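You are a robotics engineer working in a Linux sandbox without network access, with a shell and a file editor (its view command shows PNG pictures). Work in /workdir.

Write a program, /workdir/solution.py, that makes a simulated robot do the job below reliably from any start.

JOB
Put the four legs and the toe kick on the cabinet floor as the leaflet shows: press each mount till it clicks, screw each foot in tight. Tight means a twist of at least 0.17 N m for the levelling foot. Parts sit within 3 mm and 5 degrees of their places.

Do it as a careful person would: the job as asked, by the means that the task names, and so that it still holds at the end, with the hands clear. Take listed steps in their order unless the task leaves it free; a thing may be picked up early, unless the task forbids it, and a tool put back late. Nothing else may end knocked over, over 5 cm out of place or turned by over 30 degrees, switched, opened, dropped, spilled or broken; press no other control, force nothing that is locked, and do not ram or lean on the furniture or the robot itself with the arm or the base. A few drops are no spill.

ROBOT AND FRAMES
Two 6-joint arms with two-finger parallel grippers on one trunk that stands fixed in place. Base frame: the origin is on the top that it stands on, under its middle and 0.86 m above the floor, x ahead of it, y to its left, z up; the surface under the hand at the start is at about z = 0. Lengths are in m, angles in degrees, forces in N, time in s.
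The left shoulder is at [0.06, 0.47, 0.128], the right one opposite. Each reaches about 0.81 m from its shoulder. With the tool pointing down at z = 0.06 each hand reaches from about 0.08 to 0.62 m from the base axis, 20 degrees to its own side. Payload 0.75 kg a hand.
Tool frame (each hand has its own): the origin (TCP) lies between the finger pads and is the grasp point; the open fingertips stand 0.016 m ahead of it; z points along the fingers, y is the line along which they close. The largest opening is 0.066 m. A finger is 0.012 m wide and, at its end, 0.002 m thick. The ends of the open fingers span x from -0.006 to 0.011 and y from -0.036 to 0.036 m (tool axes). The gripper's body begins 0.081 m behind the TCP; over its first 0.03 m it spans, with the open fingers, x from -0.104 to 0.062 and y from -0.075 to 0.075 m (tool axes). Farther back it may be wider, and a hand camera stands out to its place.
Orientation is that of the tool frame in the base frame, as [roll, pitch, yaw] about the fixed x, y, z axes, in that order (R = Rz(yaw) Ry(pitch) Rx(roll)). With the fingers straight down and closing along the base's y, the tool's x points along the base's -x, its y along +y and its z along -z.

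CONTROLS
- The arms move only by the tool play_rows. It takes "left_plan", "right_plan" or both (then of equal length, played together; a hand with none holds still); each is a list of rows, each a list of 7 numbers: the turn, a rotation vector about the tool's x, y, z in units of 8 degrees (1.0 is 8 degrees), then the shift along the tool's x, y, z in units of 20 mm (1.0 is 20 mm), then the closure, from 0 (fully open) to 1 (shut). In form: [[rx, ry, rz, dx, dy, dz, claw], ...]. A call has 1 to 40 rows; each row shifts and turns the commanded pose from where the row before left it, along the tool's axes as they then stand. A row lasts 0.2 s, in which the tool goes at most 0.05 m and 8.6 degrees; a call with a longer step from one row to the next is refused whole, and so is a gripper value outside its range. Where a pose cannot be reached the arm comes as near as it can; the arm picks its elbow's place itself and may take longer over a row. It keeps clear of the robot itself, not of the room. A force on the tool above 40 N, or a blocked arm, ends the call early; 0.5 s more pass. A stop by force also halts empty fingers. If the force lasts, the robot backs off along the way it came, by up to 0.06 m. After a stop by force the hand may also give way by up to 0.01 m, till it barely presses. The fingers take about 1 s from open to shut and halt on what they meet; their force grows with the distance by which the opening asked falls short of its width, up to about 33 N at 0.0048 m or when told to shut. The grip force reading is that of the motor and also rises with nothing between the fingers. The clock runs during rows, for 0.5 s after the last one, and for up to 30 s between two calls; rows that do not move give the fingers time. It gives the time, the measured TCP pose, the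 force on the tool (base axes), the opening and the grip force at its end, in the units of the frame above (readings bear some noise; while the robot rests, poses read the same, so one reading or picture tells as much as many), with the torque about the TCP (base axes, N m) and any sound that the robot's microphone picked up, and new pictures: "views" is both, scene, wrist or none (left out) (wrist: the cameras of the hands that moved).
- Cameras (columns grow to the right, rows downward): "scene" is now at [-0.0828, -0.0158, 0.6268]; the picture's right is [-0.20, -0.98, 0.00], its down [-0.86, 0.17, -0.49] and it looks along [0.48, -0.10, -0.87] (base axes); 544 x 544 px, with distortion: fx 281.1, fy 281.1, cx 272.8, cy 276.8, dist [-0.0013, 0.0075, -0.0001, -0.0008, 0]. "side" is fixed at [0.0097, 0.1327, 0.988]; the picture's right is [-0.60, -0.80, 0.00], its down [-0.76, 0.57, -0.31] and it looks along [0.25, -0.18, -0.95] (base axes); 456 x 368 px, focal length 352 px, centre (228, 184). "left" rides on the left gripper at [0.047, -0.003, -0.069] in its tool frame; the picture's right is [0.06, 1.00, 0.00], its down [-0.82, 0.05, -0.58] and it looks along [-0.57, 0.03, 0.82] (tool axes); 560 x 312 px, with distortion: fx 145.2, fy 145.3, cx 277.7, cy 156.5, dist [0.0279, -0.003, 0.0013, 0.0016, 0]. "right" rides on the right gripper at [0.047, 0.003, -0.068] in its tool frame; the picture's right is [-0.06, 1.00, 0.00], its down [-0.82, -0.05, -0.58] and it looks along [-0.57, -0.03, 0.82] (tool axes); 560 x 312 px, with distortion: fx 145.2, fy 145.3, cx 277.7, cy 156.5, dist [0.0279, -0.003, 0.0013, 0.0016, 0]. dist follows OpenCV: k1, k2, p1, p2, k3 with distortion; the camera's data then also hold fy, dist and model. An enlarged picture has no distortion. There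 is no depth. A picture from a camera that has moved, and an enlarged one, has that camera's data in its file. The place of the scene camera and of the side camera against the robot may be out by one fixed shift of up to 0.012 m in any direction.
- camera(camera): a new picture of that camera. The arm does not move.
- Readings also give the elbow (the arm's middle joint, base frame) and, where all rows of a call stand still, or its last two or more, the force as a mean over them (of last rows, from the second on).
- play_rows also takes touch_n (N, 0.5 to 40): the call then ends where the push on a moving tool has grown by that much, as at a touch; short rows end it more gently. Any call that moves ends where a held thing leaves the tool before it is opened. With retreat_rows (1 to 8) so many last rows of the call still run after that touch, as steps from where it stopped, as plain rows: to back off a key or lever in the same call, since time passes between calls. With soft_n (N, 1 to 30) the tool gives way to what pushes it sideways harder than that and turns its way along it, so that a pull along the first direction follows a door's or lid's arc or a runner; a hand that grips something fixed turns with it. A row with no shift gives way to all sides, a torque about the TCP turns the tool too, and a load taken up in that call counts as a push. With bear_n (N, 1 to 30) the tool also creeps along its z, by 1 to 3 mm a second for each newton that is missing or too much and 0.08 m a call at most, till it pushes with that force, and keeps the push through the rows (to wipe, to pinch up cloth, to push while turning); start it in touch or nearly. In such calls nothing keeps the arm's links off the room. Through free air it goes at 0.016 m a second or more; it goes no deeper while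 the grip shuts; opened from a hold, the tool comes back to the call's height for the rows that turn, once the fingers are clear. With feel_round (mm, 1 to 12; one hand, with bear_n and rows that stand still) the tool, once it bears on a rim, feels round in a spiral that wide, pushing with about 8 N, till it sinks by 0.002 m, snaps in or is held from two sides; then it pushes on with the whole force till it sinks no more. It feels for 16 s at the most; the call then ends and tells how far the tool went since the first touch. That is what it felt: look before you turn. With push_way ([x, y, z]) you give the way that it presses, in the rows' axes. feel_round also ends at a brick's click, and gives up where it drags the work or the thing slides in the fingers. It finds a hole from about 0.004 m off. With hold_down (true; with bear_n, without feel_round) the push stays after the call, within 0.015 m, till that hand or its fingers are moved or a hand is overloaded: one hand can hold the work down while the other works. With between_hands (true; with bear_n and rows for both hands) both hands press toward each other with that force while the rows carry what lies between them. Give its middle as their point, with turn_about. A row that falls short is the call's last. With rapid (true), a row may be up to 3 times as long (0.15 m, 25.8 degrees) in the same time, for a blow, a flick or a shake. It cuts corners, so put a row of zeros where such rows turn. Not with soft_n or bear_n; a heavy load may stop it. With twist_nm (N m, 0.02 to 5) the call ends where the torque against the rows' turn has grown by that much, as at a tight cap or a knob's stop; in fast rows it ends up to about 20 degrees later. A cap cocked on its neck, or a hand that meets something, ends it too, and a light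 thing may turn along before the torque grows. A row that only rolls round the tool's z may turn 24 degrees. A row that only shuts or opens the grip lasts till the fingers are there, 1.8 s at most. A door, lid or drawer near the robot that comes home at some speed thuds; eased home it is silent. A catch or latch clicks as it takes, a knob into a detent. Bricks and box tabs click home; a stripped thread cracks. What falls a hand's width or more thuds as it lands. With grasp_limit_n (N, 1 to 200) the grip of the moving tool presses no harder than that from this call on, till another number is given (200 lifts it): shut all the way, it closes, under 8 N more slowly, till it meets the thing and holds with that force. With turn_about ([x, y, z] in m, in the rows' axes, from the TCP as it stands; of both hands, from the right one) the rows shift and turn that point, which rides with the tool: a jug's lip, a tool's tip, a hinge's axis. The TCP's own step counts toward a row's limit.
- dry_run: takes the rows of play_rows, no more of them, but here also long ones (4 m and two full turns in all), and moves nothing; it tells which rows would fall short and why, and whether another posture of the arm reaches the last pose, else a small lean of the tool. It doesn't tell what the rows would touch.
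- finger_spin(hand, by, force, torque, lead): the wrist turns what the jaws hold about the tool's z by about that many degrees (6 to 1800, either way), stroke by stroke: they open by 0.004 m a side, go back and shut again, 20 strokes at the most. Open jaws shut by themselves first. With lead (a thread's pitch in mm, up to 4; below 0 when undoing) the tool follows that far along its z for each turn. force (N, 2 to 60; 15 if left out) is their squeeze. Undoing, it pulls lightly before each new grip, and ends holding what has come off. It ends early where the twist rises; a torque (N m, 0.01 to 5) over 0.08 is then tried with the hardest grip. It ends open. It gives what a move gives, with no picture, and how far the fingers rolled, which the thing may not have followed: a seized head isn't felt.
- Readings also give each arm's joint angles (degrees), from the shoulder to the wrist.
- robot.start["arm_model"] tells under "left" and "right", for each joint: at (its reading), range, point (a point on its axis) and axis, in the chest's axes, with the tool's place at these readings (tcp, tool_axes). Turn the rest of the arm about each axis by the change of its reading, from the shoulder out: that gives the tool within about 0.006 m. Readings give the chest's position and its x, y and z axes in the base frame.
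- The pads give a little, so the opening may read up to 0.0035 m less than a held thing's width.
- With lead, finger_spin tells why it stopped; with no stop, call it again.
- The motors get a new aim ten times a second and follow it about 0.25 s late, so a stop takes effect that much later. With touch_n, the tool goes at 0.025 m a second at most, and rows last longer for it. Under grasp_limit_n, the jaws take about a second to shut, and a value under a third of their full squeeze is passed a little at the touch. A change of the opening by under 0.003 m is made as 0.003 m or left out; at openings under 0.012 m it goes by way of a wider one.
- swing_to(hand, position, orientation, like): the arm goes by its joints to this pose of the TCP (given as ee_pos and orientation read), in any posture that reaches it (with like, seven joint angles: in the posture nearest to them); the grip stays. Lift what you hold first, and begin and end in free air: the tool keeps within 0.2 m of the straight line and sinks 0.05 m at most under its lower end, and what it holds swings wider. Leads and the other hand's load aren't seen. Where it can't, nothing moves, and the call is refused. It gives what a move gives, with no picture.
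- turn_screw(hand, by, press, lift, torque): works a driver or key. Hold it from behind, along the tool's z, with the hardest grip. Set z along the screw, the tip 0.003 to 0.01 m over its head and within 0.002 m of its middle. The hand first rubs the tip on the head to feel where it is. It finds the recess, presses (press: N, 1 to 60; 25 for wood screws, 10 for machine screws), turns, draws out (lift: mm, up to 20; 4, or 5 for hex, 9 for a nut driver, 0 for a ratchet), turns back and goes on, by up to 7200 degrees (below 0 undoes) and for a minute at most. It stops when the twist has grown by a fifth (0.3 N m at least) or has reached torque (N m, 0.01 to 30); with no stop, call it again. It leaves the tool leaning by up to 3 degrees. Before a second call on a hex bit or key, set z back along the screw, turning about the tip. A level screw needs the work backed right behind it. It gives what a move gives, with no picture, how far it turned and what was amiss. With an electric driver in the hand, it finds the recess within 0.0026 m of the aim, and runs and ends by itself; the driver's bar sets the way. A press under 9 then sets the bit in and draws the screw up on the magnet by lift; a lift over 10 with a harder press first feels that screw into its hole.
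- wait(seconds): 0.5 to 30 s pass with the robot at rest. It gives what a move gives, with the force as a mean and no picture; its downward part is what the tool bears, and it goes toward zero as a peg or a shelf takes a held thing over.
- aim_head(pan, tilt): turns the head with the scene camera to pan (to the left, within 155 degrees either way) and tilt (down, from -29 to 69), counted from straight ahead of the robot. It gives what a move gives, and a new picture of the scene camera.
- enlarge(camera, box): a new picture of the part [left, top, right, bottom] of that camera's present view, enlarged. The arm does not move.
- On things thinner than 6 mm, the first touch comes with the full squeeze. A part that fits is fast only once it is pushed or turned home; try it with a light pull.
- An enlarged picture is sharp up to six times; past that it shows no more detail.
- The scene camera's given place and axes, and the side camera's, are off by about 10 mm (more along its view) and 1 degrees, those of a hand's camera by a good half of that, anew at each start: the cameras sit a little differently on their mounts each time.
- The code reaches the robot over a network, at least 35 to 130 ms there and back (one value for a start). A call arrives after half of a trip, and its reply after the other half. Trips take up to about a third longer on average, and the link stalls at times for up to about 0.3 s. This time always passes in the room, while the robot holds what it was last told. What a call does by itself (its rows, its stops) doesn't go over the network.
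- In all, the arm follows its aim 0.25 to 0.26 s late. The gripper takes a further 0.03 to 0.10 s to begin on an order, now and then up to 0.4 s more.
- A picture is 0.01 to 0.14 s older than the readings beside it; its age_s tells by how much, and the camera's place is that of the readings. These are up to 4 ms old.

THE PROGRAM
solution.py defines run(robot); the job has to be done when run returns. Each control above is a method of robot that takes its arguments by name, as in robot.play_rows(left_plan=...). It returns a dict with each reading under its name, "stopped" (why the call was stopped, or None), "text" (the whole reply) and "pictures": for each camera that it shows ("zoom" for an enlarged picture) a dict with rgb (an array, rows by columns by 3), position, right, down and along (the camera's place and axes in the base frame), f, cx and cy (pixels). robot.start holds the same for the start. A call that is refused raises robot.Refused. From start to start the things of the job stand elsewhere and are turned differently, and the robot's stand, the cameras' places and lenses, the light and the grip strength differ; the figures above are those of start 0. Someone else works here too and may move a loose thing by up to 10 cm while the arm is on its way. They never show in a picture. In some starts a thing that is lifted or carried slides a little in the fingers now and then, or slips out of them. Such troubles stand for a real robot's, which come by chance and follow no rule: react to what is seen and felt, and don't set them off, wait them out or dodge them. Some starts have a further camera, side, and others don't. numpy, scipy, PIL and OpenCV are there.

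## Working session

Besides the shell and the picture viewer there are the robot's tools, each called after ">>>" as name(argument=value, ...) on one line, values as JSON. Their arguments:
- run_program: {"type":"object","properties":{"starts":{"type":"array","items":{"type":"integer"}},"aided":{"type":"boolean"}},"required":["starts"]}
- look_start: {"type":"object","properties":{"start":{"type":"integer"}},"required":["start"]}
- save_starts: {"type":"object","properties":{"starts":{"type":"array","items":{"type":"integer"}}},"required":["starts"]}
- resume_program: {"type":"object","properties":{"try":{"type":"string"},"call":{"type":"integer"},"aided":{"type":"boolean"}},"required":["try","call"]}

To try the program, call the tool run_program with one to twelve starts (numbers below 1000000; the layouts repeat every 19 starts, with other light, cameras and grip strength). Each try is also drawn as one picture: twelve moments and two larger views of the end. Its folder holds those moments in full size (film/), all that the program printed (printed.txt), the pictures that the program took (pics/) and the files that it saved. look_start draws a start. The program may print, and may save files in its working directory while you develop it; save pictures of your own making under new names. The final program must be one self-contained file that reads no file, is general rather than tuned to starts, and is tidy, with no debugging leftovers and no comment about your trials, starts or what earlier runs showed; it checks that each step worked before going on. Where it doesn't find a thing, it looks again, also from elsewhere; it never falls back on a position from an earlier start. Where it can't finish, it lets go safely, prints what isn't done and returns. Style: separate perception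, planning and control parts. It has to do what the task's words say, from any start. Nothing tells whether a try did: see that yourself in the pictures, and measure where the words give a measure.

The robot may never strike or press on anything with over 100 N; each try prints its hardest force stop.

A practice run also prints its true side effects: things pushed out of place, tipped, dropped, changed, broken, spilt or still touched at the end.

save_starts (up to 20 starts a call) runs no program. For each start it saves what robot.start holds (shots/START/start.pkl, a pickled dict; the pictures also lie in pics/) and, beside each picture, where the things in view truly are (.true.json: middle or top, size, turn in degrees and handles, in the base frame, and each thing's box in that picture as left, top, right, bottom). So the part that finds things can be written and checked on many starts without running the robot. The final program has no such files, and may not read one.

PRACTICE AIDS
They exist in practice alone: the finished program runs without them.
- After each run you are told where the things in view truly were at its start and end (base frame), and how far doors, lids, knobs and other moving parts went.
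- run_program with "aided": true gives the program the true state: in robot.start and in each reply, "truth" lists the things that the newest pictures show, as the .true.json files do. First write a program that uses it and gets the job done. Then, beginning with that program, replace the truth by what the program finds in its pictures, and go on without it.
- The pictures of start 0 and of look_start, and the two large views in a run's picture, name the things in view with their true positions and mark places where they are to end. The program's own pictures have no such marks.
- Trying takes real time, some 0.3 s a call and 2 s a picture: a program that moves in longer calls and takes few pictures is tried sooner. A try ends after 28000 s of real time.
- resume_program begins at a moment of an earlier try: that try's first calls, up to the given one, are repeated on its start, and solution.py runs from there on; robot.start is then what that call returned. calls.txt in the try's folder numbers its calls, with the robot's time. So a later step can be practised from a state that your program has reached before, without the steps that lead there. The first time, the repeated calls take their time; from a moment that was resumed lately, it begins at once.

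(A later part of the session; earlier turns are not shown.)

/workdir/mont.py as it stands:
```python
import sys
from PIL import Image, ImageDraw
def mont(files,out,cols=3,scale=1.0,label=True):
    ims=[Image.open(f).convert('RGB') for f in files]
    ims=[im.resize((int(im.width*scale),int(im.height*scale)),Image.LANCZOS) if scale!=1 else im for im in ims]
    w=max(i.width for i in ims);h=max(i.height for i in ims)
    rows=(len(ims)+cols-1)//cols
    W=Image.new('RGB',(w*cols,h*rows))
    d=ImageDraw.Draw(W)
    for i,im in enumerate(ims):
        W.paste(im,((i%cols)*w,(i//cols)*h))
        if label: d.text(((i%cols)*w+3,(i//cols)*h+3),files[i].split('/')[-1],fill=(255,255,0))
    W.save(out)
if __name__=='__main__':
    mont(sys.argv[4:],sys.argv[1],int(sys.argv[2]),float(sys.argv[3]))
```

```bash
cd /workdir; cut -c1-300 runs/004_start0/printed.txt | head -60; ls runs/004_start0/pics; P=runs/004_start0/pics;  python3 mont.py view/a.png 3 1 $(ls $P/*.png | grep -v 000_)
```

```text
/workdir/runs/004_start0 True 2
go 5.0 [0.2503, -0.1237, 0.1985] [-178.9, 0.2, 179.9] [-4.1, -7.0, -3.6] [-0.06, 0.09, 0.05] 0.0661 [61.5, 7.6, 0.0, 86.1, -0.6, 87.2, 61.6] None 3.3
time: 5.0
left_ee_pos: [0.2013, 0.4494, 0.2985]
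left_orientation: [-180.0, -0.5, -179.9]
left_ft_force: [2.3, -3.1, 3.6]
left_wrist_torque: [0.03, -0.13, 0.1]
left_finger_gap: 0.0661
left_grasp_force: 0.1
left_joint angles: [8.2, -38.3, 0.0, 109.2, 0.0, 109.6, 8.3]
left_elbow: [-0.078, 0.49, 0.4]
right_ee_pos: [0.2503, -0.1237, 0.1985]
right_orientation: [-178.9, 0.2, 179.9]
right_ft_force: [-4.1, -7.0, -3.6]
right_wrist_torque: [-0.06, 0.09, 0.05]
right_finger_gap: 0.0661
right_grasp_force: 0.2
right_joint angles: [61.5, 7.6, 0.0, 86.1, -0.6, 87.2, 61.6]
right_elbow: [0.107, -0.383, 0.4171]
right joints allow a turn about the tool's z of: [110.0, -230.0]
chest position: [0.0, -0.0001, 0.1281]
chest axes: [[1.0, 0.0, 0.0], [0.0, 1.0, 0.0], [0.0, 0.0, 1.0]]
head pan, tilt: [-11.5, 60.9]
dict_keys(['stopped', 'text', 'time', 'left_ee_pos', 'left_orientation', 'left_ft_force', 'left_wrist_torque', 'left_finger_gap', 'left_grasp_force', 'left_joint angles', 'left_elbow', 'right_ee_pos', 'right_orientation', 'right_ft_force', 'right_wrist_torque', 'right_finger_gap', 'right_grasp_force
zero 5.8 [0.2505, -0.1234, 0.1985] [-179.0, 0.2, 179.9] [-3.7, -7.7, -3.3] [-0.08, 0.11, 0.1] 0.0661 [61.5, 7.7, 0.0, 86.0, -0.6, 87.1, 61.7] None 4.2
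zero 6.5 [0.2505, -0.1233, 0.1986] [-179.0, 0.2, 179.9] [-3.4, -7.5, -3.4] [-0.07, 0.11, 0.07] 0.0661 [61.5, 7.7, 0.0, 86.0, -0.6, 87.1, 61.7] None 4.6
zero 7.2 [0.2506, -0.1233, 0.1987] [-179.0, 0.2, 179.9] [-2.9, -7.2, -2.9] [-0.06, 0.12, 0.06] 0.0661 [61.5, 7.7, 0.0, 86.0, -0.6, 87.1, 61.7] None 5.1
x1 8.0 [0.251, -0.1225, 0.1986] [-179.2, 0.3, 179.8] [-1.2, -3.5, -1.4] [-0.09, 0.13, 0.07] 0.0661 [61.6, 7.7, 0.0, 86.0, -0.6, 87.0, 61.7] None 5.5
x1 8.8 [0.2509, -0.1223, 0.1986] [-179.2, 0.3, 179.8] [-1.2, -3.0, 0.2] [-0.05, 0.12, 0.1] 0.0661 [61.6, 7.7, 0.0, 85.9, -0.6, 86.9, 61.8] None 6.0
x1 9.5 [0.2496, -0.1217, 0.1986] [-179.2, 0.4, 179.8] [0.7, -2.5, 0.2] [-0.06, 0.11, 0.01] 0.0661 [61.8, 7.7, 0.0, 85.9, -0.6, 86.9, 62.0] None 6.4
x1 10.3 [0.2492, -0.121, 0.1987] [-179.3, 0.4, 179.8] [1.4, 1.0, 1.7] [-0.06, 0.08, 0.04] 0.0661 [61.9, 7.7, 0.0, 85.9, -0.6, 86.9, 62.1] None 6.9
x-1 11.0 [0.2492, -0.121, 0.1987] [-179.3, 0.4, 179.8] [-0.6, -1.6, 1.6] [-0.06, 0.12, 0.04] 0.0661 [61.9, 7.7, 0.0, 85.9, -0.7, 86.9, 62.1] None 7.7
x-1 11.8 [0.2492, -0.121, 0.1986] [-179.3, 0.4, 179.8] [-0.4, -2.7, 0.3] [-0.02, 0.01, -0.02] 0.0661 [61.9, 7.7, 0.0, 85.9, -0.7, 86.9, 62.1] None 8.2
x-1 12.5 [0.2492, -0.121, 0.1986] [-179.3, 0.4, 179.8] [-1.1, -1.5, 0.2] [-0.04, 0.08, 0.0] 0.0661 [61.9, 7.7, 0.0, 85.9, -0.7, 86.9, 62.1] None 8.7
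x-1 13.3 [0.2492, -0.1209, 0.1987] [-179.3, 0.4, 179.9] [-3.4, -3.0, -1.8] [0.02, 0.03, -0.09] 0.0661 [61.9, 7.7, 0.0, 85.9, -0.7, 86.9, 62.0] None 9.2
x-1 14.0 [0.2498, -0.1214, 0.1987] [-179.3, 0.4, 179.9] [-3.4, -4.5, -1.9] [0.04, 0.02, -0.09] 0.0661 [61.8, 7.7, 0.0, 85.9, -0.7, 86.9, 61.9] None 9.6
x-1 14.8 [0.2499, -0.1214, 0.1987] [-179.3, 0.4, 179.9] [-3.2, -5.2, -1.6] [0.04, 0.03, -0.1] 0.0661 [61.8, 7.7, 0.0, 85.9, -0.7, 86.9, 61.9] None 10.1
y1 15.5 [0.2506, -0.1206, 0.1974] [-179.1, 0.3, 179.9] [-4.0, -7.6, -4.4] [0.11, -0.01, -0.02] 0.0661 [61.7, 8.0, 0.0, 85.7, -0.7, 86.9, 61.8] None 10.5
y1 16.4 [0.2507, -0.1205, 0.1975] [-179.2, 0.3, 179.9] [-3.8, -7.7, -3.9] [0.1, -0.02, -0.05] 0.0661 [61.7, 8.0, 0.0, 85.7, -0.7, 86.9, 61.8] None 11.4
y1 17.2 [0.2515, -0.1195, 0.1976] [-179.1, 0.3, 179.9] [-4.6, -7.3, -4.0] [0.08, 0.04, 0.01] 0.0661 [61.7, 8.3, 0.0, 85.3, -0.7, 87.0, 61.8] None 11.9
y1 17.9 [0.2516, -0.1193, 0.1977] [-179.1, 0.3, 179.9] [-3.5, -8.1, -3.9] [0.1, -0.01, 0.02] 0.0661 [61.7, 8.3, 0.0, 85.3, -0.7, 87.0, 61.8] None 12.4
y-1 18.7 [0.2517, -0.1192, 0.1978] [-179.2, 0.4, 179.9] [-4.4, -7.8, -3.3] [0.12, -0.04, 0.0] 0.0661 [61.7, 8.4, 0.0, 85.2, -0.7, 87.0, 61.8] None 13.0
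y-1 19.5 [0.2515, -0.1195, 0.1979] [-179.1, 0.3, 179.9] [-2.1, -5.2, -2.7] [0.12, 0.0, -0.03] 0.0661 [61.7, 8.4, 0.0, 85.2, -0.7, 87.1, 61.8] None 13.5
y-1 20.2 [0.2516, -0.1195, 0.198] [-179.1, 0.3, 179.9] [-1.7, -3.1, -1.2] [0.09, 0.0, -0.05] 0.0661 [61.7, 8.4, 0.0, 85.2, -0.7, 87.1, 61.8] None 13.9
y-1 21.0 [0.2518, -0.1193, 0.198] [-179.1, 0.4, 179.9] [1.7, 4.5, 1.9] [-0.08, 0.07, -0.07] 0.0661 [61.7, 8.4, 0.0, 85.2, -0.7, 87.1, 61.8] None 14.4
y-1 21.7 [0.2523, -0.1193, 0.1978] [-179.2, 0.4, 179.9] [1.7, 5.2, 3.2] [-0.06, 0.06, -0.07] 0.0661 [61.6, 8.4, 0.0, 85.2, -0.7, 87.0, 61.7] None 15.2
y-1 22.5 [0.252, -0.1201, 0.1966] [-179.0, 0.3, 179.9] [3.4, 7.5, 2.8] [-0.07, 0.08, -0.08] 0.0661 [61.6, 8.3, 0.0, 85.5, -0.7, 86.9, 61.7] None 15.7
z1 23.2 [0.2522, -0.1197, 0.1958] [-179.1, 0.3, 179.9] [2.7, 7.0, 3.6] [-0.07, 0.08, -0.1] 0.0661 [61.6, 8.3, 0.0, 85.6, -0.7, 86.7, 61.7] None 16.2
z1 24.0 [0.252, -0.1203, 0.1945] [-179.0, 0.3, 179.9] [3.8, 7.9, 3.6] [-0.1, 0.08, -0.09] 0.0661 [61.6, 8.3, 0.0, 85.9, -0.7, 86.5, 61.7] None 16.7
z1 24.7 [0.2521, -0.1202, 0.1936] [-179.1, 0.3, 179.9] [3.6, 6.4, 3.3] [-0.09, 0.09, -0.05] 0.0661 [61.6, 8.3, 0.0, 86.1, -0.7, 86.3, 61.7] None 17.2
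z1 25.5 [0.2522, -0.1201, 0.1933] [-179.2, 0.4, 179.9] [2.8, 7.4, 3.0] [-0.05, 0.11, -0.06] 0.0661 [61.6, 8.3, 0.0, 86.2, -0.7, 86.1, 61.7] None 17.7
z-1 26.2 [0.2521, -0.1204, 0.1932] [-179.1, 0.3, 179.9] [1.8, 3.3, -0.3] [0.11, 0.0, -0.05] 0.0661 [61.6, 8.3, 0.0, 86.2, -0.7, 86.2, 61.7] None 18.2
z-1 27.0 [0.2522, -0.1208, 0.1934] [-178.9, 0.2, 179.9] [1.1, 3.9, -0.1] [0.11, -0.07, -0.05] 0.0661 [61.6, 8.3, 0.0, 86.2, -0.7, 86.4, 61.7] None 18.9
z-1 27.7 [0.2523, -0.1208, 0.1935] [-178.9, 0.3, 179.9] [1.0, 3.7, 0.1] [0.08, -0.01, -0.08] 0.0661 [61.6, 8.3, 0.0, 86.2, -0.7, 86.4, 61.7] None 19.5
z-1 28.5 [0.2515, -0.1216, 0.1936] [-178.8, 0.2, 179.9] [-0.7, 0.8, -2.5] [0.14, -0.03, -0.05] 0.0661 [61.6, 8.3, 0.0, 86.2, -0.7, 86.6, 61.7] None 20.0
z-1 29.2 [0.2513, -0.1221, 0.1937] [-178.6, 0.1, 179.9] [0.4, 1.7, -1.9] [0.14, -0.04, -0.05] 0.0661 [61.5, 8.3, 0.0, 86.2, -0.7, 86.8, 61.7] None 20.4
z-1 30.0 [0.2508, -0.1229, 0.1937] [-178.4, 0.0, 179.9] [-1.6, -0.8, -4.1] [0.12, -0.02, -0.03] 0.0661 [61.5, 8.2, 0.0, 86.1, -0.7, 87.0, 61.7] None 21.0
wait 33.5 [0.2513, -0.1227, 0.1948] [-178.5, 0.0, 179.9] [0.1, -0.1, -3.6] [0.08, -0.01, -0.04] 0.0661 [61.5, 8.2, 0.0, 86.0, -0.7, 87.1, 61.7] None 23.0
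taken
1.03 times; it has an f, cx and cy of its own {'position': array([ 0.2033, -0.1169,  0.2634]), 'right': array([ 0.0622,  0.9977, -0.0243]), 'down': array([ 0.8168, -0.0368,  0.5758]), 'along': array([ 0.5736, -0.0557, -0.8173]), 'f': 149.1, 'cx': 280.0, 'cy': 156.9, 'age_s': 0.032, 'rgb': (312, 560,
000_left.json
000_left.png
000_right.json
000_right.png
000_scene.json
000_scene.png
000_side.json
000_side.png
043_right.json
043_right.png
044_zoom.json
044_zoom.png
045_zoom.json
045_zoom.png
046_zoom.json
046_zoom.png
047_zoom.json
047_zoom.png
048_zoom.json
048_zoom.png
049_right.json
049_right.png
049_scene.json
049_scene.png
050_zoom.json
050_zoom.png
051_right.json
051_right.png
052_zoom.json
052_zoom.png
053_zoom.json
053_zoom.png
```

View /workdir/view/a.png

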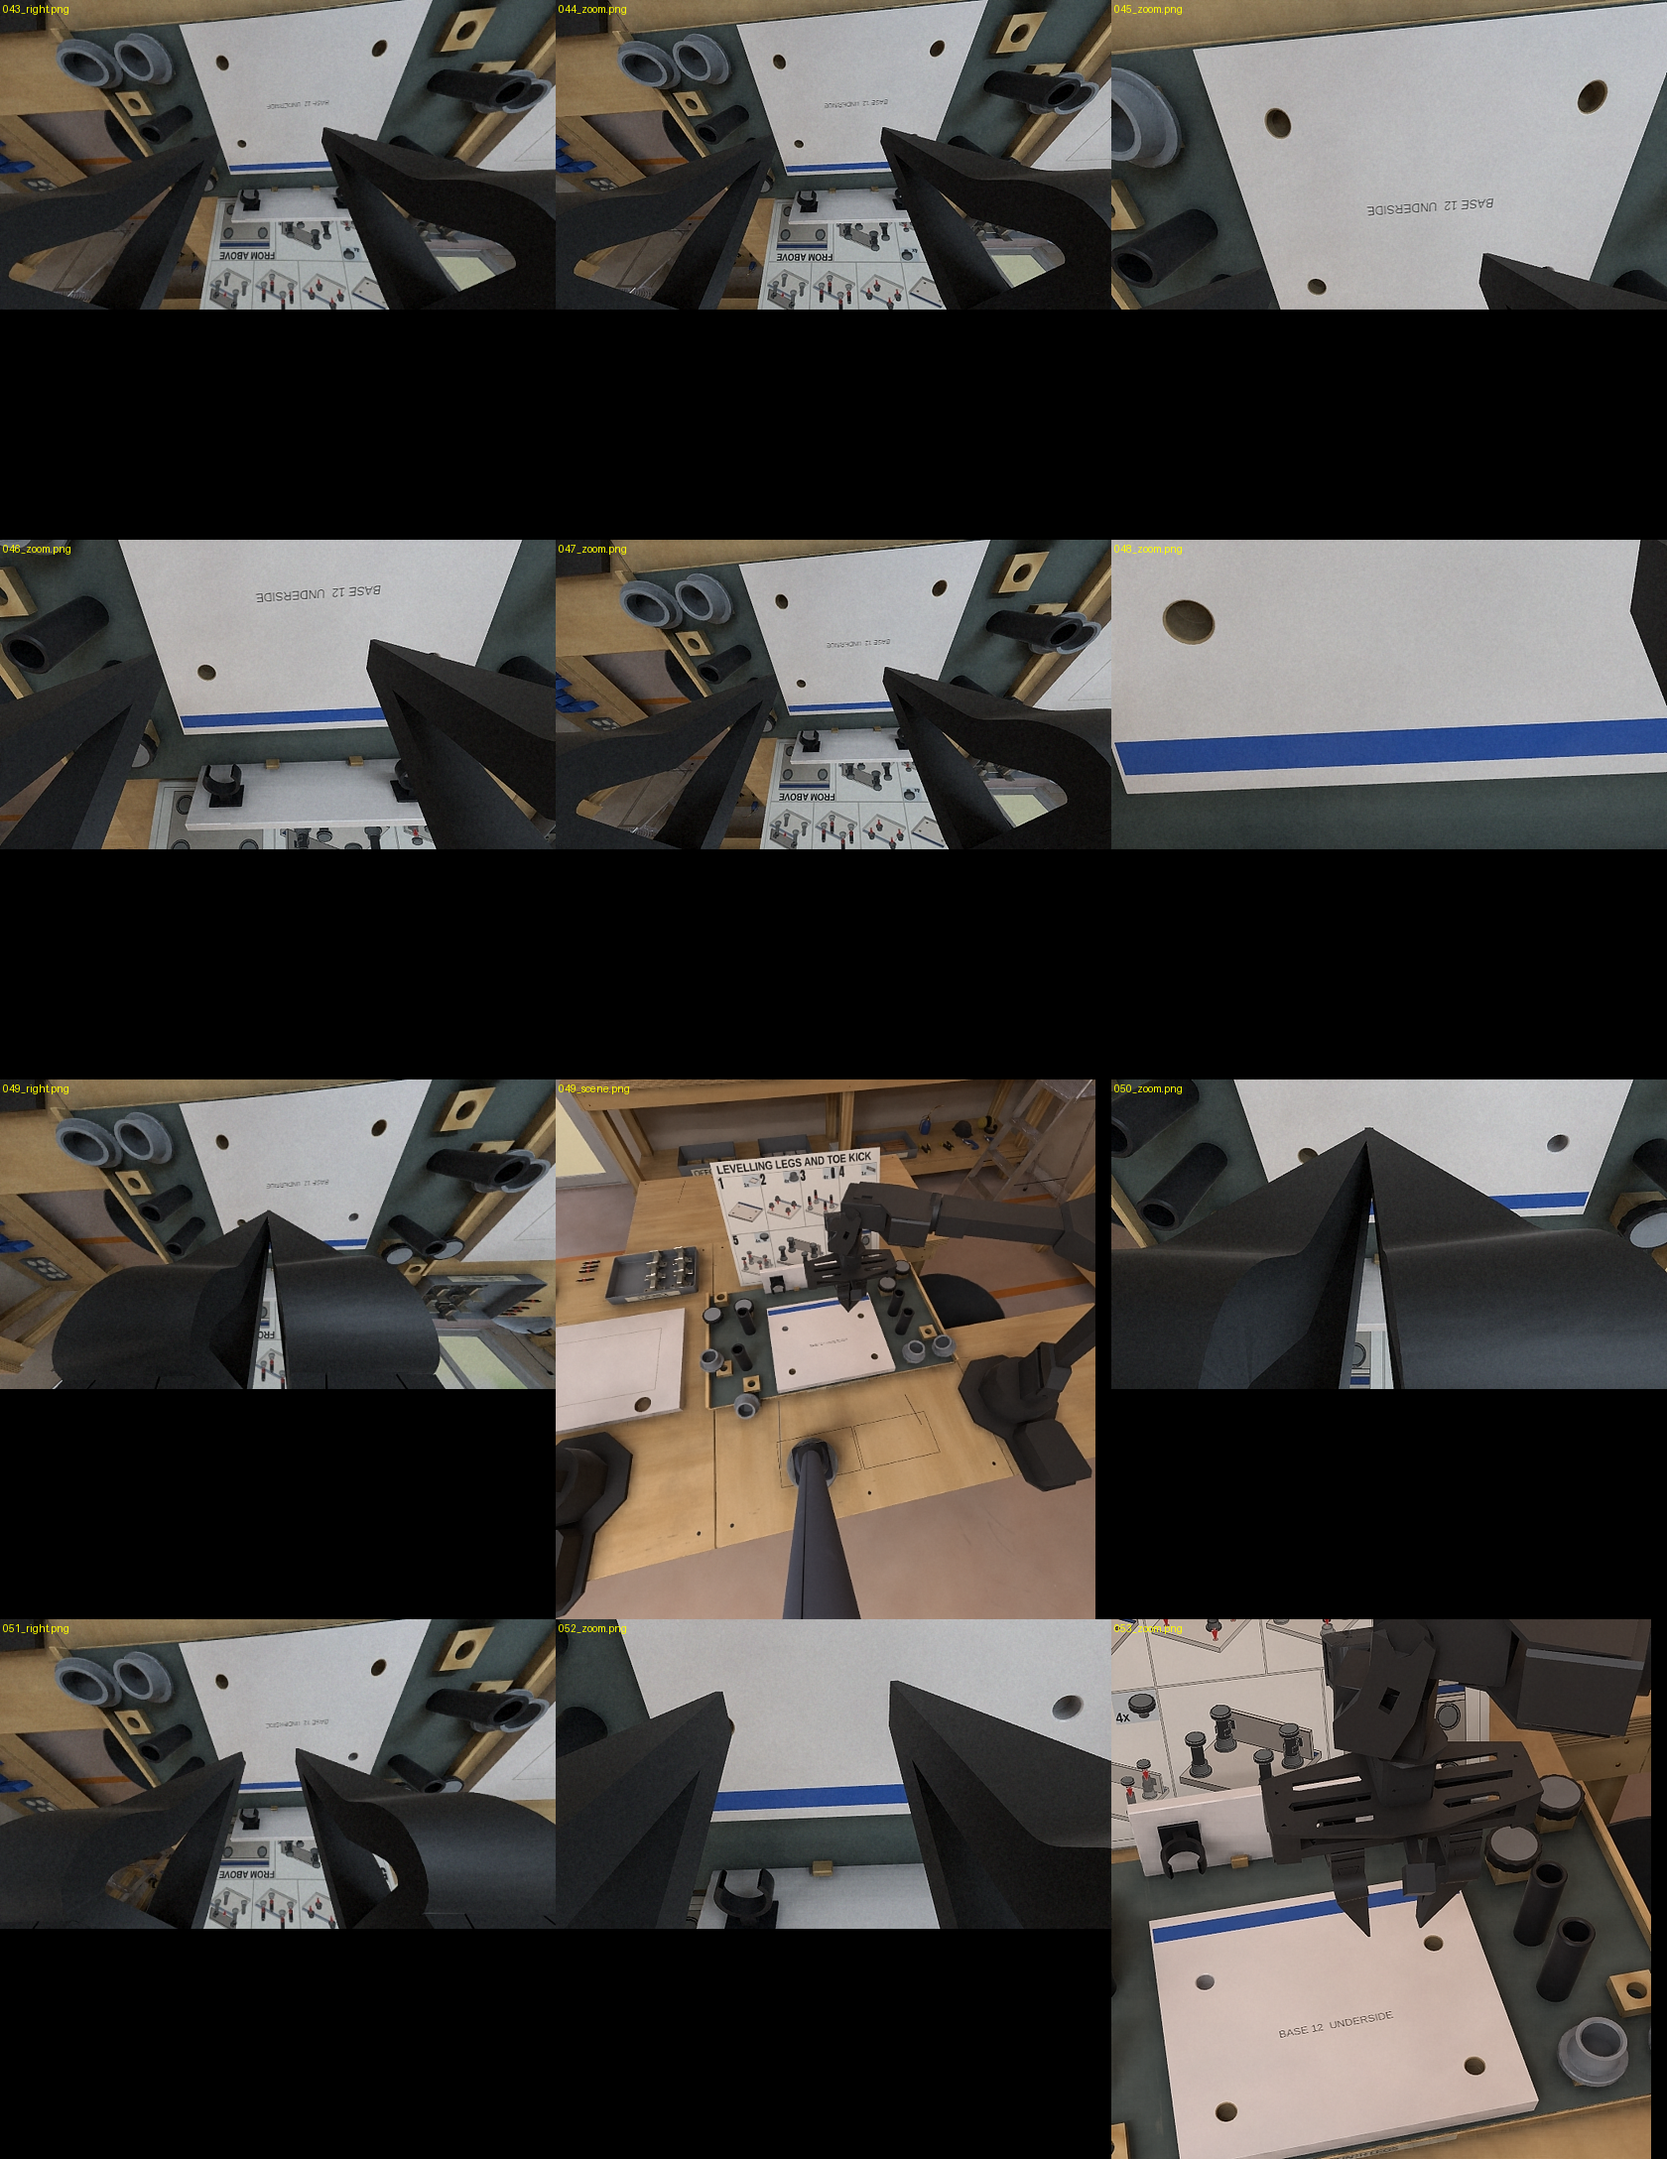

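```bash
cd /workdir
cat > lib.py <<'E'
import numpy as np, pickle, time
from scipy.spatial.transform import Rotation as Rot
def rot(v): return Rot.from_rotvec(v).as_matrix()
def rotvec(R): return Rot.from_matrix(R[:3,:3]).as_rotvec()
def frame(R=None,p=(0,0,0)):
    T=np.eye(4); T[:3,3]=p
    if R is not None: T[:3,:3]=R
    return T
def inv(T): return frame(T[:3,:3].T,-T[:3,:3].T@T[:3,3])
def Rx(a): c,s=np.cos(a),np.sin(a); return np.array([[1,0,0],[0,c,-s],[0,s,c]])
def Ry(a): c,s=np.cos(a),np.sin(a); return np.array([[c,0,s],[0,1,0],[-s,0,c]])
def Rz(a): c,s=np.cos(a),np.sin(a); return np.array([[c,-s,0],[s,c,0],[0,0,1]])
rad=np.radians; deg=np.degrees
SG={'left':-1,'right':1}
def fk(h,q,all=False):
    T=frame(None,[0.06,-0.47*SG[h],0.128]); out=[]
    for Rj,a,t in zip((Rz,Ry,Ry,Rz,Ry,Rz),q,([0,0,0],[.05955,0,.3],[0,0,0],[0,0,.3],[0,0,0],[0,0,.1997])):
        T=T@frame(Rj(a)); out.append(T); T=T@frame(None,t)
    return (T,out) if all else T
def jac(h,q):
    T,fr=fk(h,q,True); J=np.zeros((6,6))
    for i,(F,k) in enumerate(zip(fr,(2,1,1,2,1,2))):
        a=F[:3,k]; J[:3,i]=np.cross(a,T[:3,3]-F[:3,3]); J[3:,i]=a
    return J
def ik(h,T):
    w=T[:3,3]-.1997*T[:3,2]-[0.06,-0.47*SG[h],0.128]
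    q1=np.arctan2(w[1],w[0]); r=np.hypot(w[0],w[1]); d=np.linalg.norm(w); L=np.hypot(.05955,.3); o=np.arctan2(.05955,.3)
    c=(d*d-L*L-.09)/(2*L*.3)
    if abs(c)>1: return None
    e=np.arccos(c); q2=np.arctan2(r,w[2])-np.arctan2(.3*np.sin(e),L+.3*np.cos(e))-o; q3=e+o
    M=(Rz(q1)@Ry(q2+q3)).T@T[:3,:3]
    return np.array([q1,q2,q3,np.arctan2(M[1,2],M[0,2]),np.arccos(M[2,2]),np.arctan2(M[2,1],-M[2,0])])
def rpose(r,h): return frame(Rot.from_euler('xyz',r[h+'_orientation'],degrees=True).as_matrix(),r[h+'_ee_pos'])
def rjoints(r,h):
    a=rad(r[h+'_joint angles']); s=SG[h]
    return np.array([s*a[0],a[1],a[3],s*a[4],a[5],s*a[6]])
def down(p,yaw=0,pitch=0,roll=0): return frame(Rz(rad(yaw))@Ry(np.pi)@Ry(rad(pitch))@Rx(rad(roll)),p)
def rows(T0,T1,claw,step=0.02,n=None,dstep=8):
    dv=rotvec(T0[:3,:3].T@T1[:3,:3]); dp=T1[:3,3]-T0[:3,3]
    n=n or int(max(1,np.ceil(np.linalg.norm(dp)/step),np.ceil(deg(np.linalg.norm(dv))/dstep)))
    out=[];R=T0[:3,:3]
    for i in range(n):
        out.append([float(x) for x in list(deg(dv/n)/8)+list(R.T@dp/n/0.02)+[claw]]); R=R@rot(dv/n)
    return out
class Hand:
    def __init__(s,robot,h):
        s.robot=robot;s.h=h;s.r=robot.start;s.cmd=rpose(s.r,h);s.claw=0
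    def swing(s,T):
        s.r=s.robot.swing_to(hand=s.h,position=[float(x) for x in T[:3,3]],orientation=[float(x) for x in Rot.from_matrix(T[:3,:3]).as_euler('xyz',degrees=True)]); s.cmd=T.copy(); return s.r
    def play(s,plan,**k):
        s.r=s.robot.play_rows(**{s.h+'_plan':plan},**k); return s.r
    def go(s,T,step=0.02,n=None,**k):
        s.play(rows(s.cmd,T,s.claw,step,n),**k); s.cmd=T.copy(); return s.r
    def grip(s,c,**k):
        s.claw=c; return s.play([[0,0,0,0,0,0,c]],**k)
    @property
    def T(s): return rpose(s.r,s.h)
    def show(s,tag=''):
        r=s.r;h=s.h
        print(tag,r['time'],r[h+'_ee_pos'],r[h+'_orientation'],'F',r[h+'_ft_force'],r[h+'_wrist_torque'],'gap',r[h+'_finger_gap'],r[h+'_grasp_force'],r['stopped'],{k:v for k,v in r.items() if not k.startswith(('left_','right_','chest','head')) and k not in('text','time','stopped','pictures','truth') and 'joints allow' not in k} or '')
E
cat > solution.py <<'E'
import sys; sys.path.insert(0,'/workdir')
from lib import *
def run(robot):
    rng=np.random.default_rng(1); log=[]
    H={h:Hand(robot,h) for h in SG}
    for h in H: H[h].swing(down([0.2,-0.45*SG[h],0.3]))
    P=[t for t in robot.start['truth'] if 'panel' in t['name']][0]; c=np.array(P['centre'])
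    p=robot.start['pictures']['scene']; d=c-p['position']; z=d@p['along']; u,v=p['cx']+p['f']*(d@p['right'])/z,p['cy']+p['f']*(d@p['down'])/z
    for w in (75,130):
        log.append(dict(kind='scene',pic=robot.enlarge(camera='scene',box=[int(u-w),int(v-w),int(u+w),int(v+w)])['pictures']['zoom']))
    for h in H:
        a=H[h]; n=0
        while n<30:
            yaw=rng.uniform(-80,80)+(45*SG[h]); pitch=rng.uniform(-25,25); roll=rng.uniform(-20,20)
            if n<12: pitch=roll=0
            T=down([0,0,0],yaw,pitch,roll); z=rng.uniform(0.14,0.24)
            look=T[:3,:3]@[-0.15,0,1]; T[:3,3]=np.array([c[0],c[1],0.032])+rng.uniform(-0.1,0.1,3)*[1,1,0]-look/-look[2]*(z-0.032)
            q=ik(h,T)
            if q is None or q[2]<rad(25) or abs(q[5])>rad(160) or q[4]>rad(120) or T[0,3]>0.42 or T[0,3]<0.15: continue
            q0=ik(h,a.cmd)
            if abs(q[5]-q0[5])>rad(170): continue
            prev=a.cmd.copy()
            a.go(T,step=0.03); n+=1
            r0={k:v for k,v in a.r.items() if k!='pictures'}
            pics=[robot.enlarge(camera=h,box=b)['pictures']['zoom'] for b in ([0,0,560,312],[130,0,430,167])]
            log.append(dict(kind='hand',h=h,cmd=T,prev=prev,r=r0,pics=pics))
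            print(h,np.round(deg(ik(h,T)-ik(h,a.T)),2),np.sign(q-q0),a.r['stopped'],np.round(fk(h,rjoints(a.r,h))[:3,3]-a.T[:3,3],4))
        a.go(down([c[0],c[1]-0.1*SG[h],0.14],90*SG[h],0,0))
        for cl in (0,0.25,0.5,0.75,1):
            a.grip(cl); log.append(dict(kind='finger',h=h,r={k:v for k,v in a.r.items() if k!='pictures'},pics=[robot.enlarge(camera=h,box=b)['pictures']['zoom'] for b in ([0,0,560,312],[190,100,370,200])]))
        a.grip(0)
        a.go(down([c[0],c[1]-0.1*SG[h],0.25],90*SG[h],0,0))
        a.swing(down([0.2,-0.45*SG[h],0.3]))
    pickle.dump(dict(log=log,start=robot.start),open('log.pkl','wb'))
E
```

```text
(no output)
```

>>> run_program(starts=[0,4,11], aided=true)

```text
start 0: the program ran to its end; ended at 180 s after 222 calls; force stops 0; side effects: none; picture: runs/005_start0/film.png
truly, at the start (base frame, m): cabinet floor panel middle [0.291, -0.09, 0.023], turned -90.0 degrees; leg tube middle [0.36, 0.101, 0.054], turned 120.0 degrees; leg tube middle [0.28, -0.284, 0.054], turned -117.0 degrees; leg tube middle [0.258, 0.117, 0.054], turned -136.0 degrees; leg tube middle [0.341, -0.283, 0.054], turned -33.0 degrees; toe kick middle [0.463, -0.09, 0.054], turned -90.0 degrees; leg mount middle [0.15, 0.121, 0.027], turned -136.0 degrees; levelling foot middle [0.419, 0.107, 0.032], turned -90.0 degrees; leg mount middle [0.203, -0.287, 0.035], turned -90.0 degrees; levelling foot middle [0.419, -0.287, 0.032], turned -90.0 degrees; leg mount middle [0.277, 0.193, 0.036], turned -88.0 degrees; levelling foot middle [0.409, 0.187, 0.03], turned 35.0 degrees; leg mount middle [0.205, -0.364, 0.034], turned 117.0 degrees; levelling foot middle [0.473, -0.348, 0.032], turned -90.0 degrees; plinth legs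 kit board middle [0.335, -0.09, 0.018], turned -90.0 degrees; plinth legs leaflet middle [0.623, -0.094, 0.133], turned -92.0 degrees
truly, at the end (base frame, m): cabinet floor panel middle [0.291, -0.09, 0.023], turned -90.0 degrees; leg tube middle [0.36, 0.101, 0.054], turned 120.0 degrees; leg tube middle [0.28, -0.284, 0.054], turned -117.0 degrees; leg tube middle [0.258, 0.117, 0.054], turned -136.0 degrees; leg tube middle [0.341, -0.283, 0.054], turned -33.0 degrees; toe kick middle [0.463, -0.09, 0.054], turned -90.0 degrees; leg mount middle [0.15, 0.121, 0.027], turned -136.0 degrees; levelling foot middle [0.419, 0.107, 0.032], turned -90.0 degrees; leg mount middle [0.203, -0.287, 0.035], turned -90.0 degrees; levelling foot middle [0.419, -0.287, 0.032], turned -90.0 degrees; leg mount middle [0.277, 0.193, 0.036], turned -88.0 degrees; levelling foot middle [0.409, 0.187, 0.03], turned 35.0 degrees; leg mount middle [0.205, -0.364, 0.034], turned 117.0 degrees; levelling foot middle [0.473, -0.348, 0.032], turned -90.0 degrees; bored cabinet door middle [0.325, 0.5, 0.01], turned -90.0 degrees
-0.08 -0.4   0.54] [-1. -1.  1. -1. -1.  1.] None [-0.0001  0.0004 -0.0003]
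right [ 0.22 -1.64  0.12 -0.04 -0.28  0.3 ] [ 1. -1.  1. -1. -1.  1.] None [-0.0004  0.0002 -0.0002]
right [-0.52 -1.57  0.39  0.15 -0.32 -0.74] [-1. -1.  1.  1. -1. -1.] None [ 0.     -0.0003 -0.    ]
right [ 0.35 -0.66 -0.62 -0.   -0.27  0.35] [ 1.  1. -1. -1.  1.  1.] None [ 0.0001  0.     -0.0005]
right [ 0.32 -1.5  -0.04 -0.05 -0.38 -0.15] [ 1. -1.  1.  1. -1. -1.] None [ 0.0003 -0.0003 -0.0001]
right [ 0.21 -1.36  0.34  0.13 -0.41  0.45] [ 1. -1.  1. -1.  1.  1.] None [-0.0001  0.     -0.0004]
right [-0.26 -0.4  -0.68  0.14 -0.51  0.63] [-1.  1. -1. -1.  1.  1.] None [-0.0003  0.0002  0.0003]
right [-0.09 -1.17  0.5   0.3  -0.42 -0.46] [-1. -1.  1.  1. -1. -1.] None [-0.0002 -0.0001 -0.0005]
right [ 0.17  0.2  -1.78 -0.56  0.1   0.37] [ 1.  1. -1. -1.  1.  1.] None [-0.0001  0.0001  0.0004]
right [-0.18 -0.96  0.43  0.39 -0.24 -0.4 ] [-1. -1.  1.  1. -1. -1.] None [-0.0003 -0.0002  0.    ]
right [ 0.06 -0.27 -0.84 -0.11 -0.37  0.16] [ 1.  1. -1. -1.  1.  1.] None [-0.0001 -0.0001  0.0001]
right [ 0.18 -0.23 -0.83 -0.51 -0.08  0.38] [ 1.  1. -1. -1.  1.  1.] None [ 0.0001 -0.0001 -0.0004]
right [-0.34 -1.2   0.25  0.22 -0.6  -0.32] [-1. -1.  1.  1. -1. -1.] None [ 0.0004 -0.0002 -0.0005]
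right [-0.18 -0.3  -0.8  -0.4  -0.19 -0.22] [-1.  1. -1. -1.  1. -1.] None [-0.0003 -0.0001  0.0004]
right [-0.25 -0.95 -0.68  0.54 -0.36 -0.49] [-1. -1.  1.  1. -1. -1.] None [-0.0002 -0.0001  0.0008]
right [ 0.34 -0.78  0.27 -0.18 -0.36  0.9 ] [ 1. -1.  1. -1.  1.  1.] None [-0.0002 -0.0002 -0.0003]
right [-0.26  0.21 -1.65  0.29  0.18 -0.18] [-1.  1. -1.  1.  1. -1.] None [-0.0001  0.0001  0.    ]
right [ 0.22 -0.48 -0.68  0.58 -0.3   0.68] [ 1.  1. -1. -1.  1.  1.] None [-0.0004  0.0001  0.0003]
right [-0.32 -0.69 -0.1   0.3  -0.52 -0.37] [-1.  1.  1.  1.  1. -1.] None [ 0.0002 -0.0003 -0.0001]
right [ 0.15 -1.75  0.06 -0.34 -0.1   0.54] [ 1. -1.  1. -1. -1.  1.] None [-0.0002  0.0001  0.0001]
right [-0.33 -1.13  0.44  0.33 -0.62 -0.4 ] [-1. -1.  1.  1. -1. -1.] None [-0.0003 -0.0002 -0.0002]
right [ 0.07  0.6  -2.82 -0.57  0.6  -0.27] [ 1.  1. -1. -1.  1.  1.] None [ 0.0003 -0.0002  0.0001]
right [-0.22 -1.56  0.16  0.46 -0.51  0.38] [-1. -1.  1.  1. -1.  1.] None [ 0.     -0.0006 -0.0004]
right [-0.35 -0.83 -0.21 -0.01 -0.5  -0.38] [-1.  1. -1. -1.  1. -1.] None [-0.0003  0.0002  0.0001]
right [ 0.6  -0.77  0.42 -0.45 -0.56  0.47] [ 1. -1.  1. -1. -1. -1.] None [-0.0004  0.0003  0.0002]

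start 4: the program ran to its end; ended at 161 s after 222 calls; force stops 0; side effects: none; picture: runs/005_start4/film.png
truly, at the start (base frame, m): cabinet floor panel middle [0.291, 0.01, 0.023], turned -90.0 degrees; leg tube middle [0.318, 0.242, 0.054], turned -175.0 degrees; leg tube middle [0.33, -0.207, 0.054], turned -113.0 degrees; leg tube middle [0.268, 0.183, 0.054], turned 70.0 degrees; leg tube middle [0.386, -0.255, 0.054], turned 100.0 degrees; toe kick middle [0.462, 0.01, 0.054], turned -90.0 degrees; leg mount middle [0.15, 0.216, 0.02], turned 49.0 degrees; levelling foot middle [0.419, 0.207, 0.032], turned -90.0 degrees; leg mount middle [0.167, -0.253, 0.034], turned 147.0 degrees; levelling foot middle [0.419, -0.187, 0.032], turned -90.0 degrees; leg mount middle [0.257, 0.268, 0.035], turned -90.0 degrees; levelling foot middle [0.465, 0.33, 0.017], turned 128.0 degrees; leg mount middle [0.257, -0.248, 0.035], turned -90.0 degrees; levelling foot middle [0.473, -0.248, 0.032], turned -90.0 degrees; plinth legs kit board middle [0.335, 0.01, 0.018], turned -90.0 degrees; plinth legs leaflet middle [0.633, -0.014, 0.133], turned -91.0 degrees
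truly, at the end (base frame, m): cabinet floor panel middle [0.291, 0.01, 0.023], turned -90.0 degrees; leg tube middle [0.318, 0.242, 0.054], turned -175.0 degrees; leg tube middle [0.33, -0.207, 0.054], turned -113.0 degrees; leg tube middle [0.268, 0.183, 0.054], turned 70.0 degrees; leg tube middle [0.386, -0.255, 0.054], turned 100.0 degrees; toe kick middle [0.462, 0.01, 0.054], turned -90.0 degrees; leg mount middle [0.15, 0.216, 0.02], turned 49.0 degrees; levelling foot middle [0.419, 0.207, 0.032], turned -90.0 degrees; leg mount middle [0.167, -0.253, 0.034], turned 147.0 degrees; levelling foot middle [0.419, -0.187, 0.032], turned -90.0 degrees; leg mount middle [0.257, 0.268, 0.035], turned -90.0 degrees; levelling foot middle [0.465, 0.33, 0.017], turned 128.0 degrees; leg mount middle [0.257, -0.248, 0.035], turned -90.0 degrees; levelling foot middle [0.473, -0.248, 0.032], turned -90.0 degrees; bored cabinet door middle [0.325, 0.6, 0.01], turned -90.0 degrees
. -1.  1.  1.] None [-0.0002  0.0001  0.0004]
right [ 0.01 -0.85 -0.2   0.06 -0.58  0.74] [ 1.  1. -1. -1. -1.  1.] None [ 0.      0.     -0.0002]
right [-0.27 -2.05  0.41 -0.   -0.62  0.55] [-1. -1.  1. -1. -1.  1.] None [ 0.0003  0.     -0.    ]
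right [ 0.28 -1.42 -0.26  0.05  0.07 -0.21] [ 1. -1.  1. -1.  1. -1.] None [-0.0004  0.     -0.0005]
right [-0.1  -0.35 -0.81 -0.15 -0.14  0.06] [-1.  1. -1.  1.  1. -1.] None [-0.0003  0.0001  0.0001]
right [ 0.26 -0.05 -1.46 -0.11  0.23 -0.41] [ 1.  1. -1.  1.  1. -1.] None [ 0.0003 -0.0001  0.0002]
right [-0.17 -0.45 -0.94  0.12 -0.22 -0.25] [-1.  1. -1.  1. -1. -1.] None [-0.0004 -0.0001 -0.0001]
right [ 0.19 -1.4   0.13  0.36 -0.4  -0.38] [ 1. -1.  1.  1. -1. -1.] None [0.0003 0.0001 0.0001]
right [ 0.22 -0.16 -0.88 -0.35 -0.21  0.61] [ 1.  1. -1. -1.  1.  1.] None [-0.0001  0.0001 -0.0002]
right [-0.22 -0.37 -1.01  0.51  0.02 -0.47] [-1.  1. -1.  1.  1. -1.] None [-0.0002 -0.0001 -0.0005]
right [-0.06 -1.72  0.15  0.11 -0.44 -0.07] [ 1. -1.  1. -1. -1. -1.] None [-0.     -0.0003  0.0001]
right [ 0.19 -1.35  0.21 -0.48 -0.32  0.57] [ 1. -1.  1. -1. -1.  1.] None [-0.0003 -0.0004 -0.0004]
right [-0.26 -0.46 -0.66  0.4  -0.42  0.41] [-1.  1. -1.  1.  1.  1.] None [0.0002 0.0003 0.0001]
right [-0.35 -1.52  0.25  0.94 -0.74 -0.96] [-1. -1.  1.  1. -1. -1.] None [ 0.0002 -0.0004 -0.0002]
right [ 0.22 -0.16 -1.24  0.33 -0.07  0.54] [ 1.  1. -1. -1.  1.  1.] None [ 0.0003  0.0001 -0.0007]
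right [-0.24 -1.88  0.62 -0.39 -0.83 -0.06] [-1. -1.  1. -1. -1. -1.] None [-0.0004 -0.0001 -0.0002]
right [-0.36 -1.8   0.67  0.57 -0.98  0.06] [-1. -1.  1.  1. -1.  1.] None [ 0.0001 -0.0001  0.0004]
right [-0.21 -1.74 -0.55 -0.32 -0.38  0.01] [-1. -1. -1. -1.  1. -1.] None [-0.0002  0.0002 -0.0003]
right [ 0.18 -0.38 -0.86  0.55  0.05 -0.25] [ 1.  1. -1.  1.  1. -1.] None [ 0.0001  0.     -0.0001]
right [ 0.1  -0.49 -0.75 -0.01 -0.25  0.51] [ 1.  1. -1. -1.  1.  1.] None [ 0.0002 -0.0004  0.0007]
right [  5.91 -12.79  26.59 -18.31 -14.73 -77.55] [ 1. -1.  1. -1.  1. -1.] None [-0.0003  0.0001  0.0003]
right [ -23.09  -37.57   45.93   30.52  -23.91 -109.97] [-1. -1.  1.  1. -1.  1.] None [ 0.0003 -0.0003 -0.0005]
right [ -47.69   -1.8   -12.98   58.51   46.33 -152.57] [-1.  1. -1.  1.  1. -1.] None [ 0.0003 -0.0004  0.0001]
right [ -5.72  31.23 -57.18  14.45  55.19 -82.35] [ 1.  1. -1. -1.  1.  1.] None [0.0002 0.     0.0004]
right [ -3.47  23.76 -45.04  23.51  32.66 -94.36] [-1. -1.  1. -1. -1.  1.] None [0.     0.0001 0.0006]

start 11: the program ran to its end; ended at 180 s after 222 calls; force stops 0; side effects: none; picture: runs/005_start11/film.png
truly, at the start (base frame, m): cabinet floor panel middle [0.291, 0.06, 0.023], turned -90.0 degrees; leg tube middle [0.297, 0.234, 0.054], turned -9.0 degrees; leg tube middle [0.364, -0.138, 0.054], turned -1.0 degrees; leg tube middle [0.342, 0.32, 0.054], turned -77.0 degrees; leg tube middle [0.402, -0.204, 0.054], turned -52.0 degrees; toe kick middle [0.462, 0.06, 0.054], turned -90.0 degrees; leg mount middle [0.171, 0.257, 0.034], turned -13.0 degrees; levelling foot middle [0.419, 0.257, 0.032], turned -90.0 degrees; leg mount middle [0.203, -0.137, 0.035], turned -90.0 degrees; levelling foot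 middle [0.419, -0.137, 0.032], turned -90.0 degrees; leg mount middle [0.257, 0.318, 0.035], turned -90.0 degrees; levelling foot middle [0.473, 0.318, 0.032], turned -90.0 degrees; leg mount middle [0.191, -0.257, 0.024], turned -153.0 degrees; levelling foot middle [0.473, -0.198, 0.032], turned -90.0 degrees; plinth legs kit board middle [0.335, 0.06, 0.018], turned -90.0 degrees; plinth legs leaflet middle [0.621, 0.054, 0.133], turned -90.0 degrees
truly, at the end (base frame, m): cabinet floor panel middle [0.291, 0.06, 0.023], turned -90.0 degrees; leg tube middle [0.297, 0.234, 0.054], turned -9.0 degrees; leg tube middle [0.364, -0.138, 0.054], turned -1.0 degrees; leg tube middle [0.342, 0.32, 0.054], turned -77.0 degrees; leg tube middle [0.402, -0.204, 0.054], turned -52.0 degrees; toe kick middle [0.462, 0.06, 0.054], turned -90.0 degrees; leg mount middle [0.171, 0.257, 0.034], turned -13.0 degrees; levelling foot middle [0.419, 0.257, 0.032], turned -90.0 degrees; leg mount middle [0.203, -0.137, 0.035], turned -90.0 degrees; levelling foot middle [0.419, -0.137, 0.032], turned -90.0 degrees; leg mount middle [0.257, 0.318, 0.035], turned -90.0 degrees; levelling foot middle [0.473, 0.318, 0.032], turned -90.0 degrees; leg mount middle [0.191, -0.257, 0.024], turned -153.0 degrees; levelling foot middle [0.473, -0.198, 0.032], turned -90.0 degrees; bored cabinet door middle [0.325, 0.65, 0.01], turned -90.0 degrees
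-1.8   0.01  0.71  0.78] [ 1.  1. -1. -1.  1.  1.] None [-0.0001  0.0003  0.    ]
right [-0.15 -2.29  0.07 -0.03 -0.06 -0.39] [-1. -1.  1.  1. -1. -1.] None [-0.0001 -0.0002 -0.0005]
right [ 0.02 -0.69 -1.09  0.01  0.12  0.38] [ 1.  1. -1. -1.  1.  1.] None [0.0005 0.0001 0.0002]
right [-0.29 -1.94  0.03  0.09 -0.09 -0.6 ] [-1. -1.  1.  1. -1. -1.] None [-0.0002 -0.0002  0.0004]
right [ 0.16  0.01 -1.93 -0.04  0.4   0.82] [ 1.  1. -1. -1.  1.  1.] None [ 0.0003 -0.0002 -0.0006]
right [-0.06 -0.2  -1.9  -0.1   0.46  0.5 ] [-1.  1. -1. -1.  1.  1.] None [ 0.0001 -0.0004 -0.0001]
right [ 0.26 -2.27  0.28 -0.14 -0.31 -0.21] [ 1. -1.  1.  1. -1. -1.] None [0.0004 0.0001 0.0006]
right [-0.07 -0.64 -1.11  0.23  0.07 -0.1 ] [-1.  1. -1.  1.  1. -1.] None [ 0.0005 -0.0002 -0.0001]
right [ 0.29 -0.52 -1.04  0.11  0.26  0.61] [ 1. -1.  1. -1.  1.  1.] None [ 0.0001 -0.0002 -0.0001]
right [ 0.4  -1.87  0.34 -0.73 -0.26  0.6 ] [ 1. -1.  1. -1. -1.  1.] None [-0.0001 -0.0004 -0.0003]
right [-0.26 -0.12 -1.88 -0.07  0.59 -0.15] [-1.  1. -1.  1.  1. -1.] None [-0.     -0.0003  0.0002]
right [-0.19 -1.55 -0.2  -0.06 -0.07 -0.02] [-1. -1.  1. -1. -1. -1.] None [-0.0002  0.0002  0.0001]
right [ 0.27 -0.25 -1.37 -0.44  0.27  0.38] [ 1.  1. -1. -1.  1.  1.] None [-0.      0.0002 -0.0003]
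right [-0.39 -0.4  -0.5   0.18 -0.05 -0.4 ] [-1. -1.  1.  1. -1. -1.] None [ 0.     -0.0003 -0.0003]
right [-0.31 -0.51 -1.03  0.24 -0.09  0.38] [-1.  1. -1.  1.  1.  1.] None [-0.0005  0.0003  0.0001]
right [-0.23 -1.8   0.16  0.49 -0.5  -0.57] [-1. -1.  1.  1. -1. -1.] None [ 0.0002 -0.0003 -0.0003]
right [ 0.1  -0.62 -0.96  0.45 -0.17  0.22] [ 1.  1. -1.  1.  1.  1.] None [ 0.0002 -0.      0.0004]
right [-0.16 -2.08  0.35 -0.28 -0.41 -0.49] [ 1. -1.  1. -1. -1. -1.] None [ 0.0002 -0.0005  0.0002]
right [-0.23 -1.98  0.44  0.25 -0.66  0.55] [-1. -1.  1.  1. -1.  1.] None [-0.0004  0.0001 -0.0001]
right [-0.24 -1.74 -1.08 -0.16  0.13 -0.09] [-1. -1. -1. -1.  1. -1.] None [ 0.0001 -0.     -0.0001]
right [ 0.23 -0.72 -0.52  0.36 -0.18 -0.3 ] [ 1.  1. -1.  1.  1. -1.] None [ 0.0001 -0.0002  0.0002]
right [ 0.27 -1.72  0.44 -1.01 -0.85  1.03] [ 1. -1.  1. -1. -1.  1.] None [ 0.0002 -0.0001  0.0002]
right [-0.15 -0.55 -1.06  0.29  0.3  -0.29] [-1.  1. -1.  1.  1. -1.] None [ 0.0004 -0.0004  0.0003]
right [ 0.1  -0.51 -1.01 -0.04  0.01  0.14] [ 1.  1. -1. -1. -1.  1.] None [-0.0001  0.0001 -0.0002]
right [-0.31 -1.87  0.02  0.13 -0.15 -0.2 ] [-1. -1.  1. -1. -1. -1.] None [-0.0002 -0.     -0.0001]
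```

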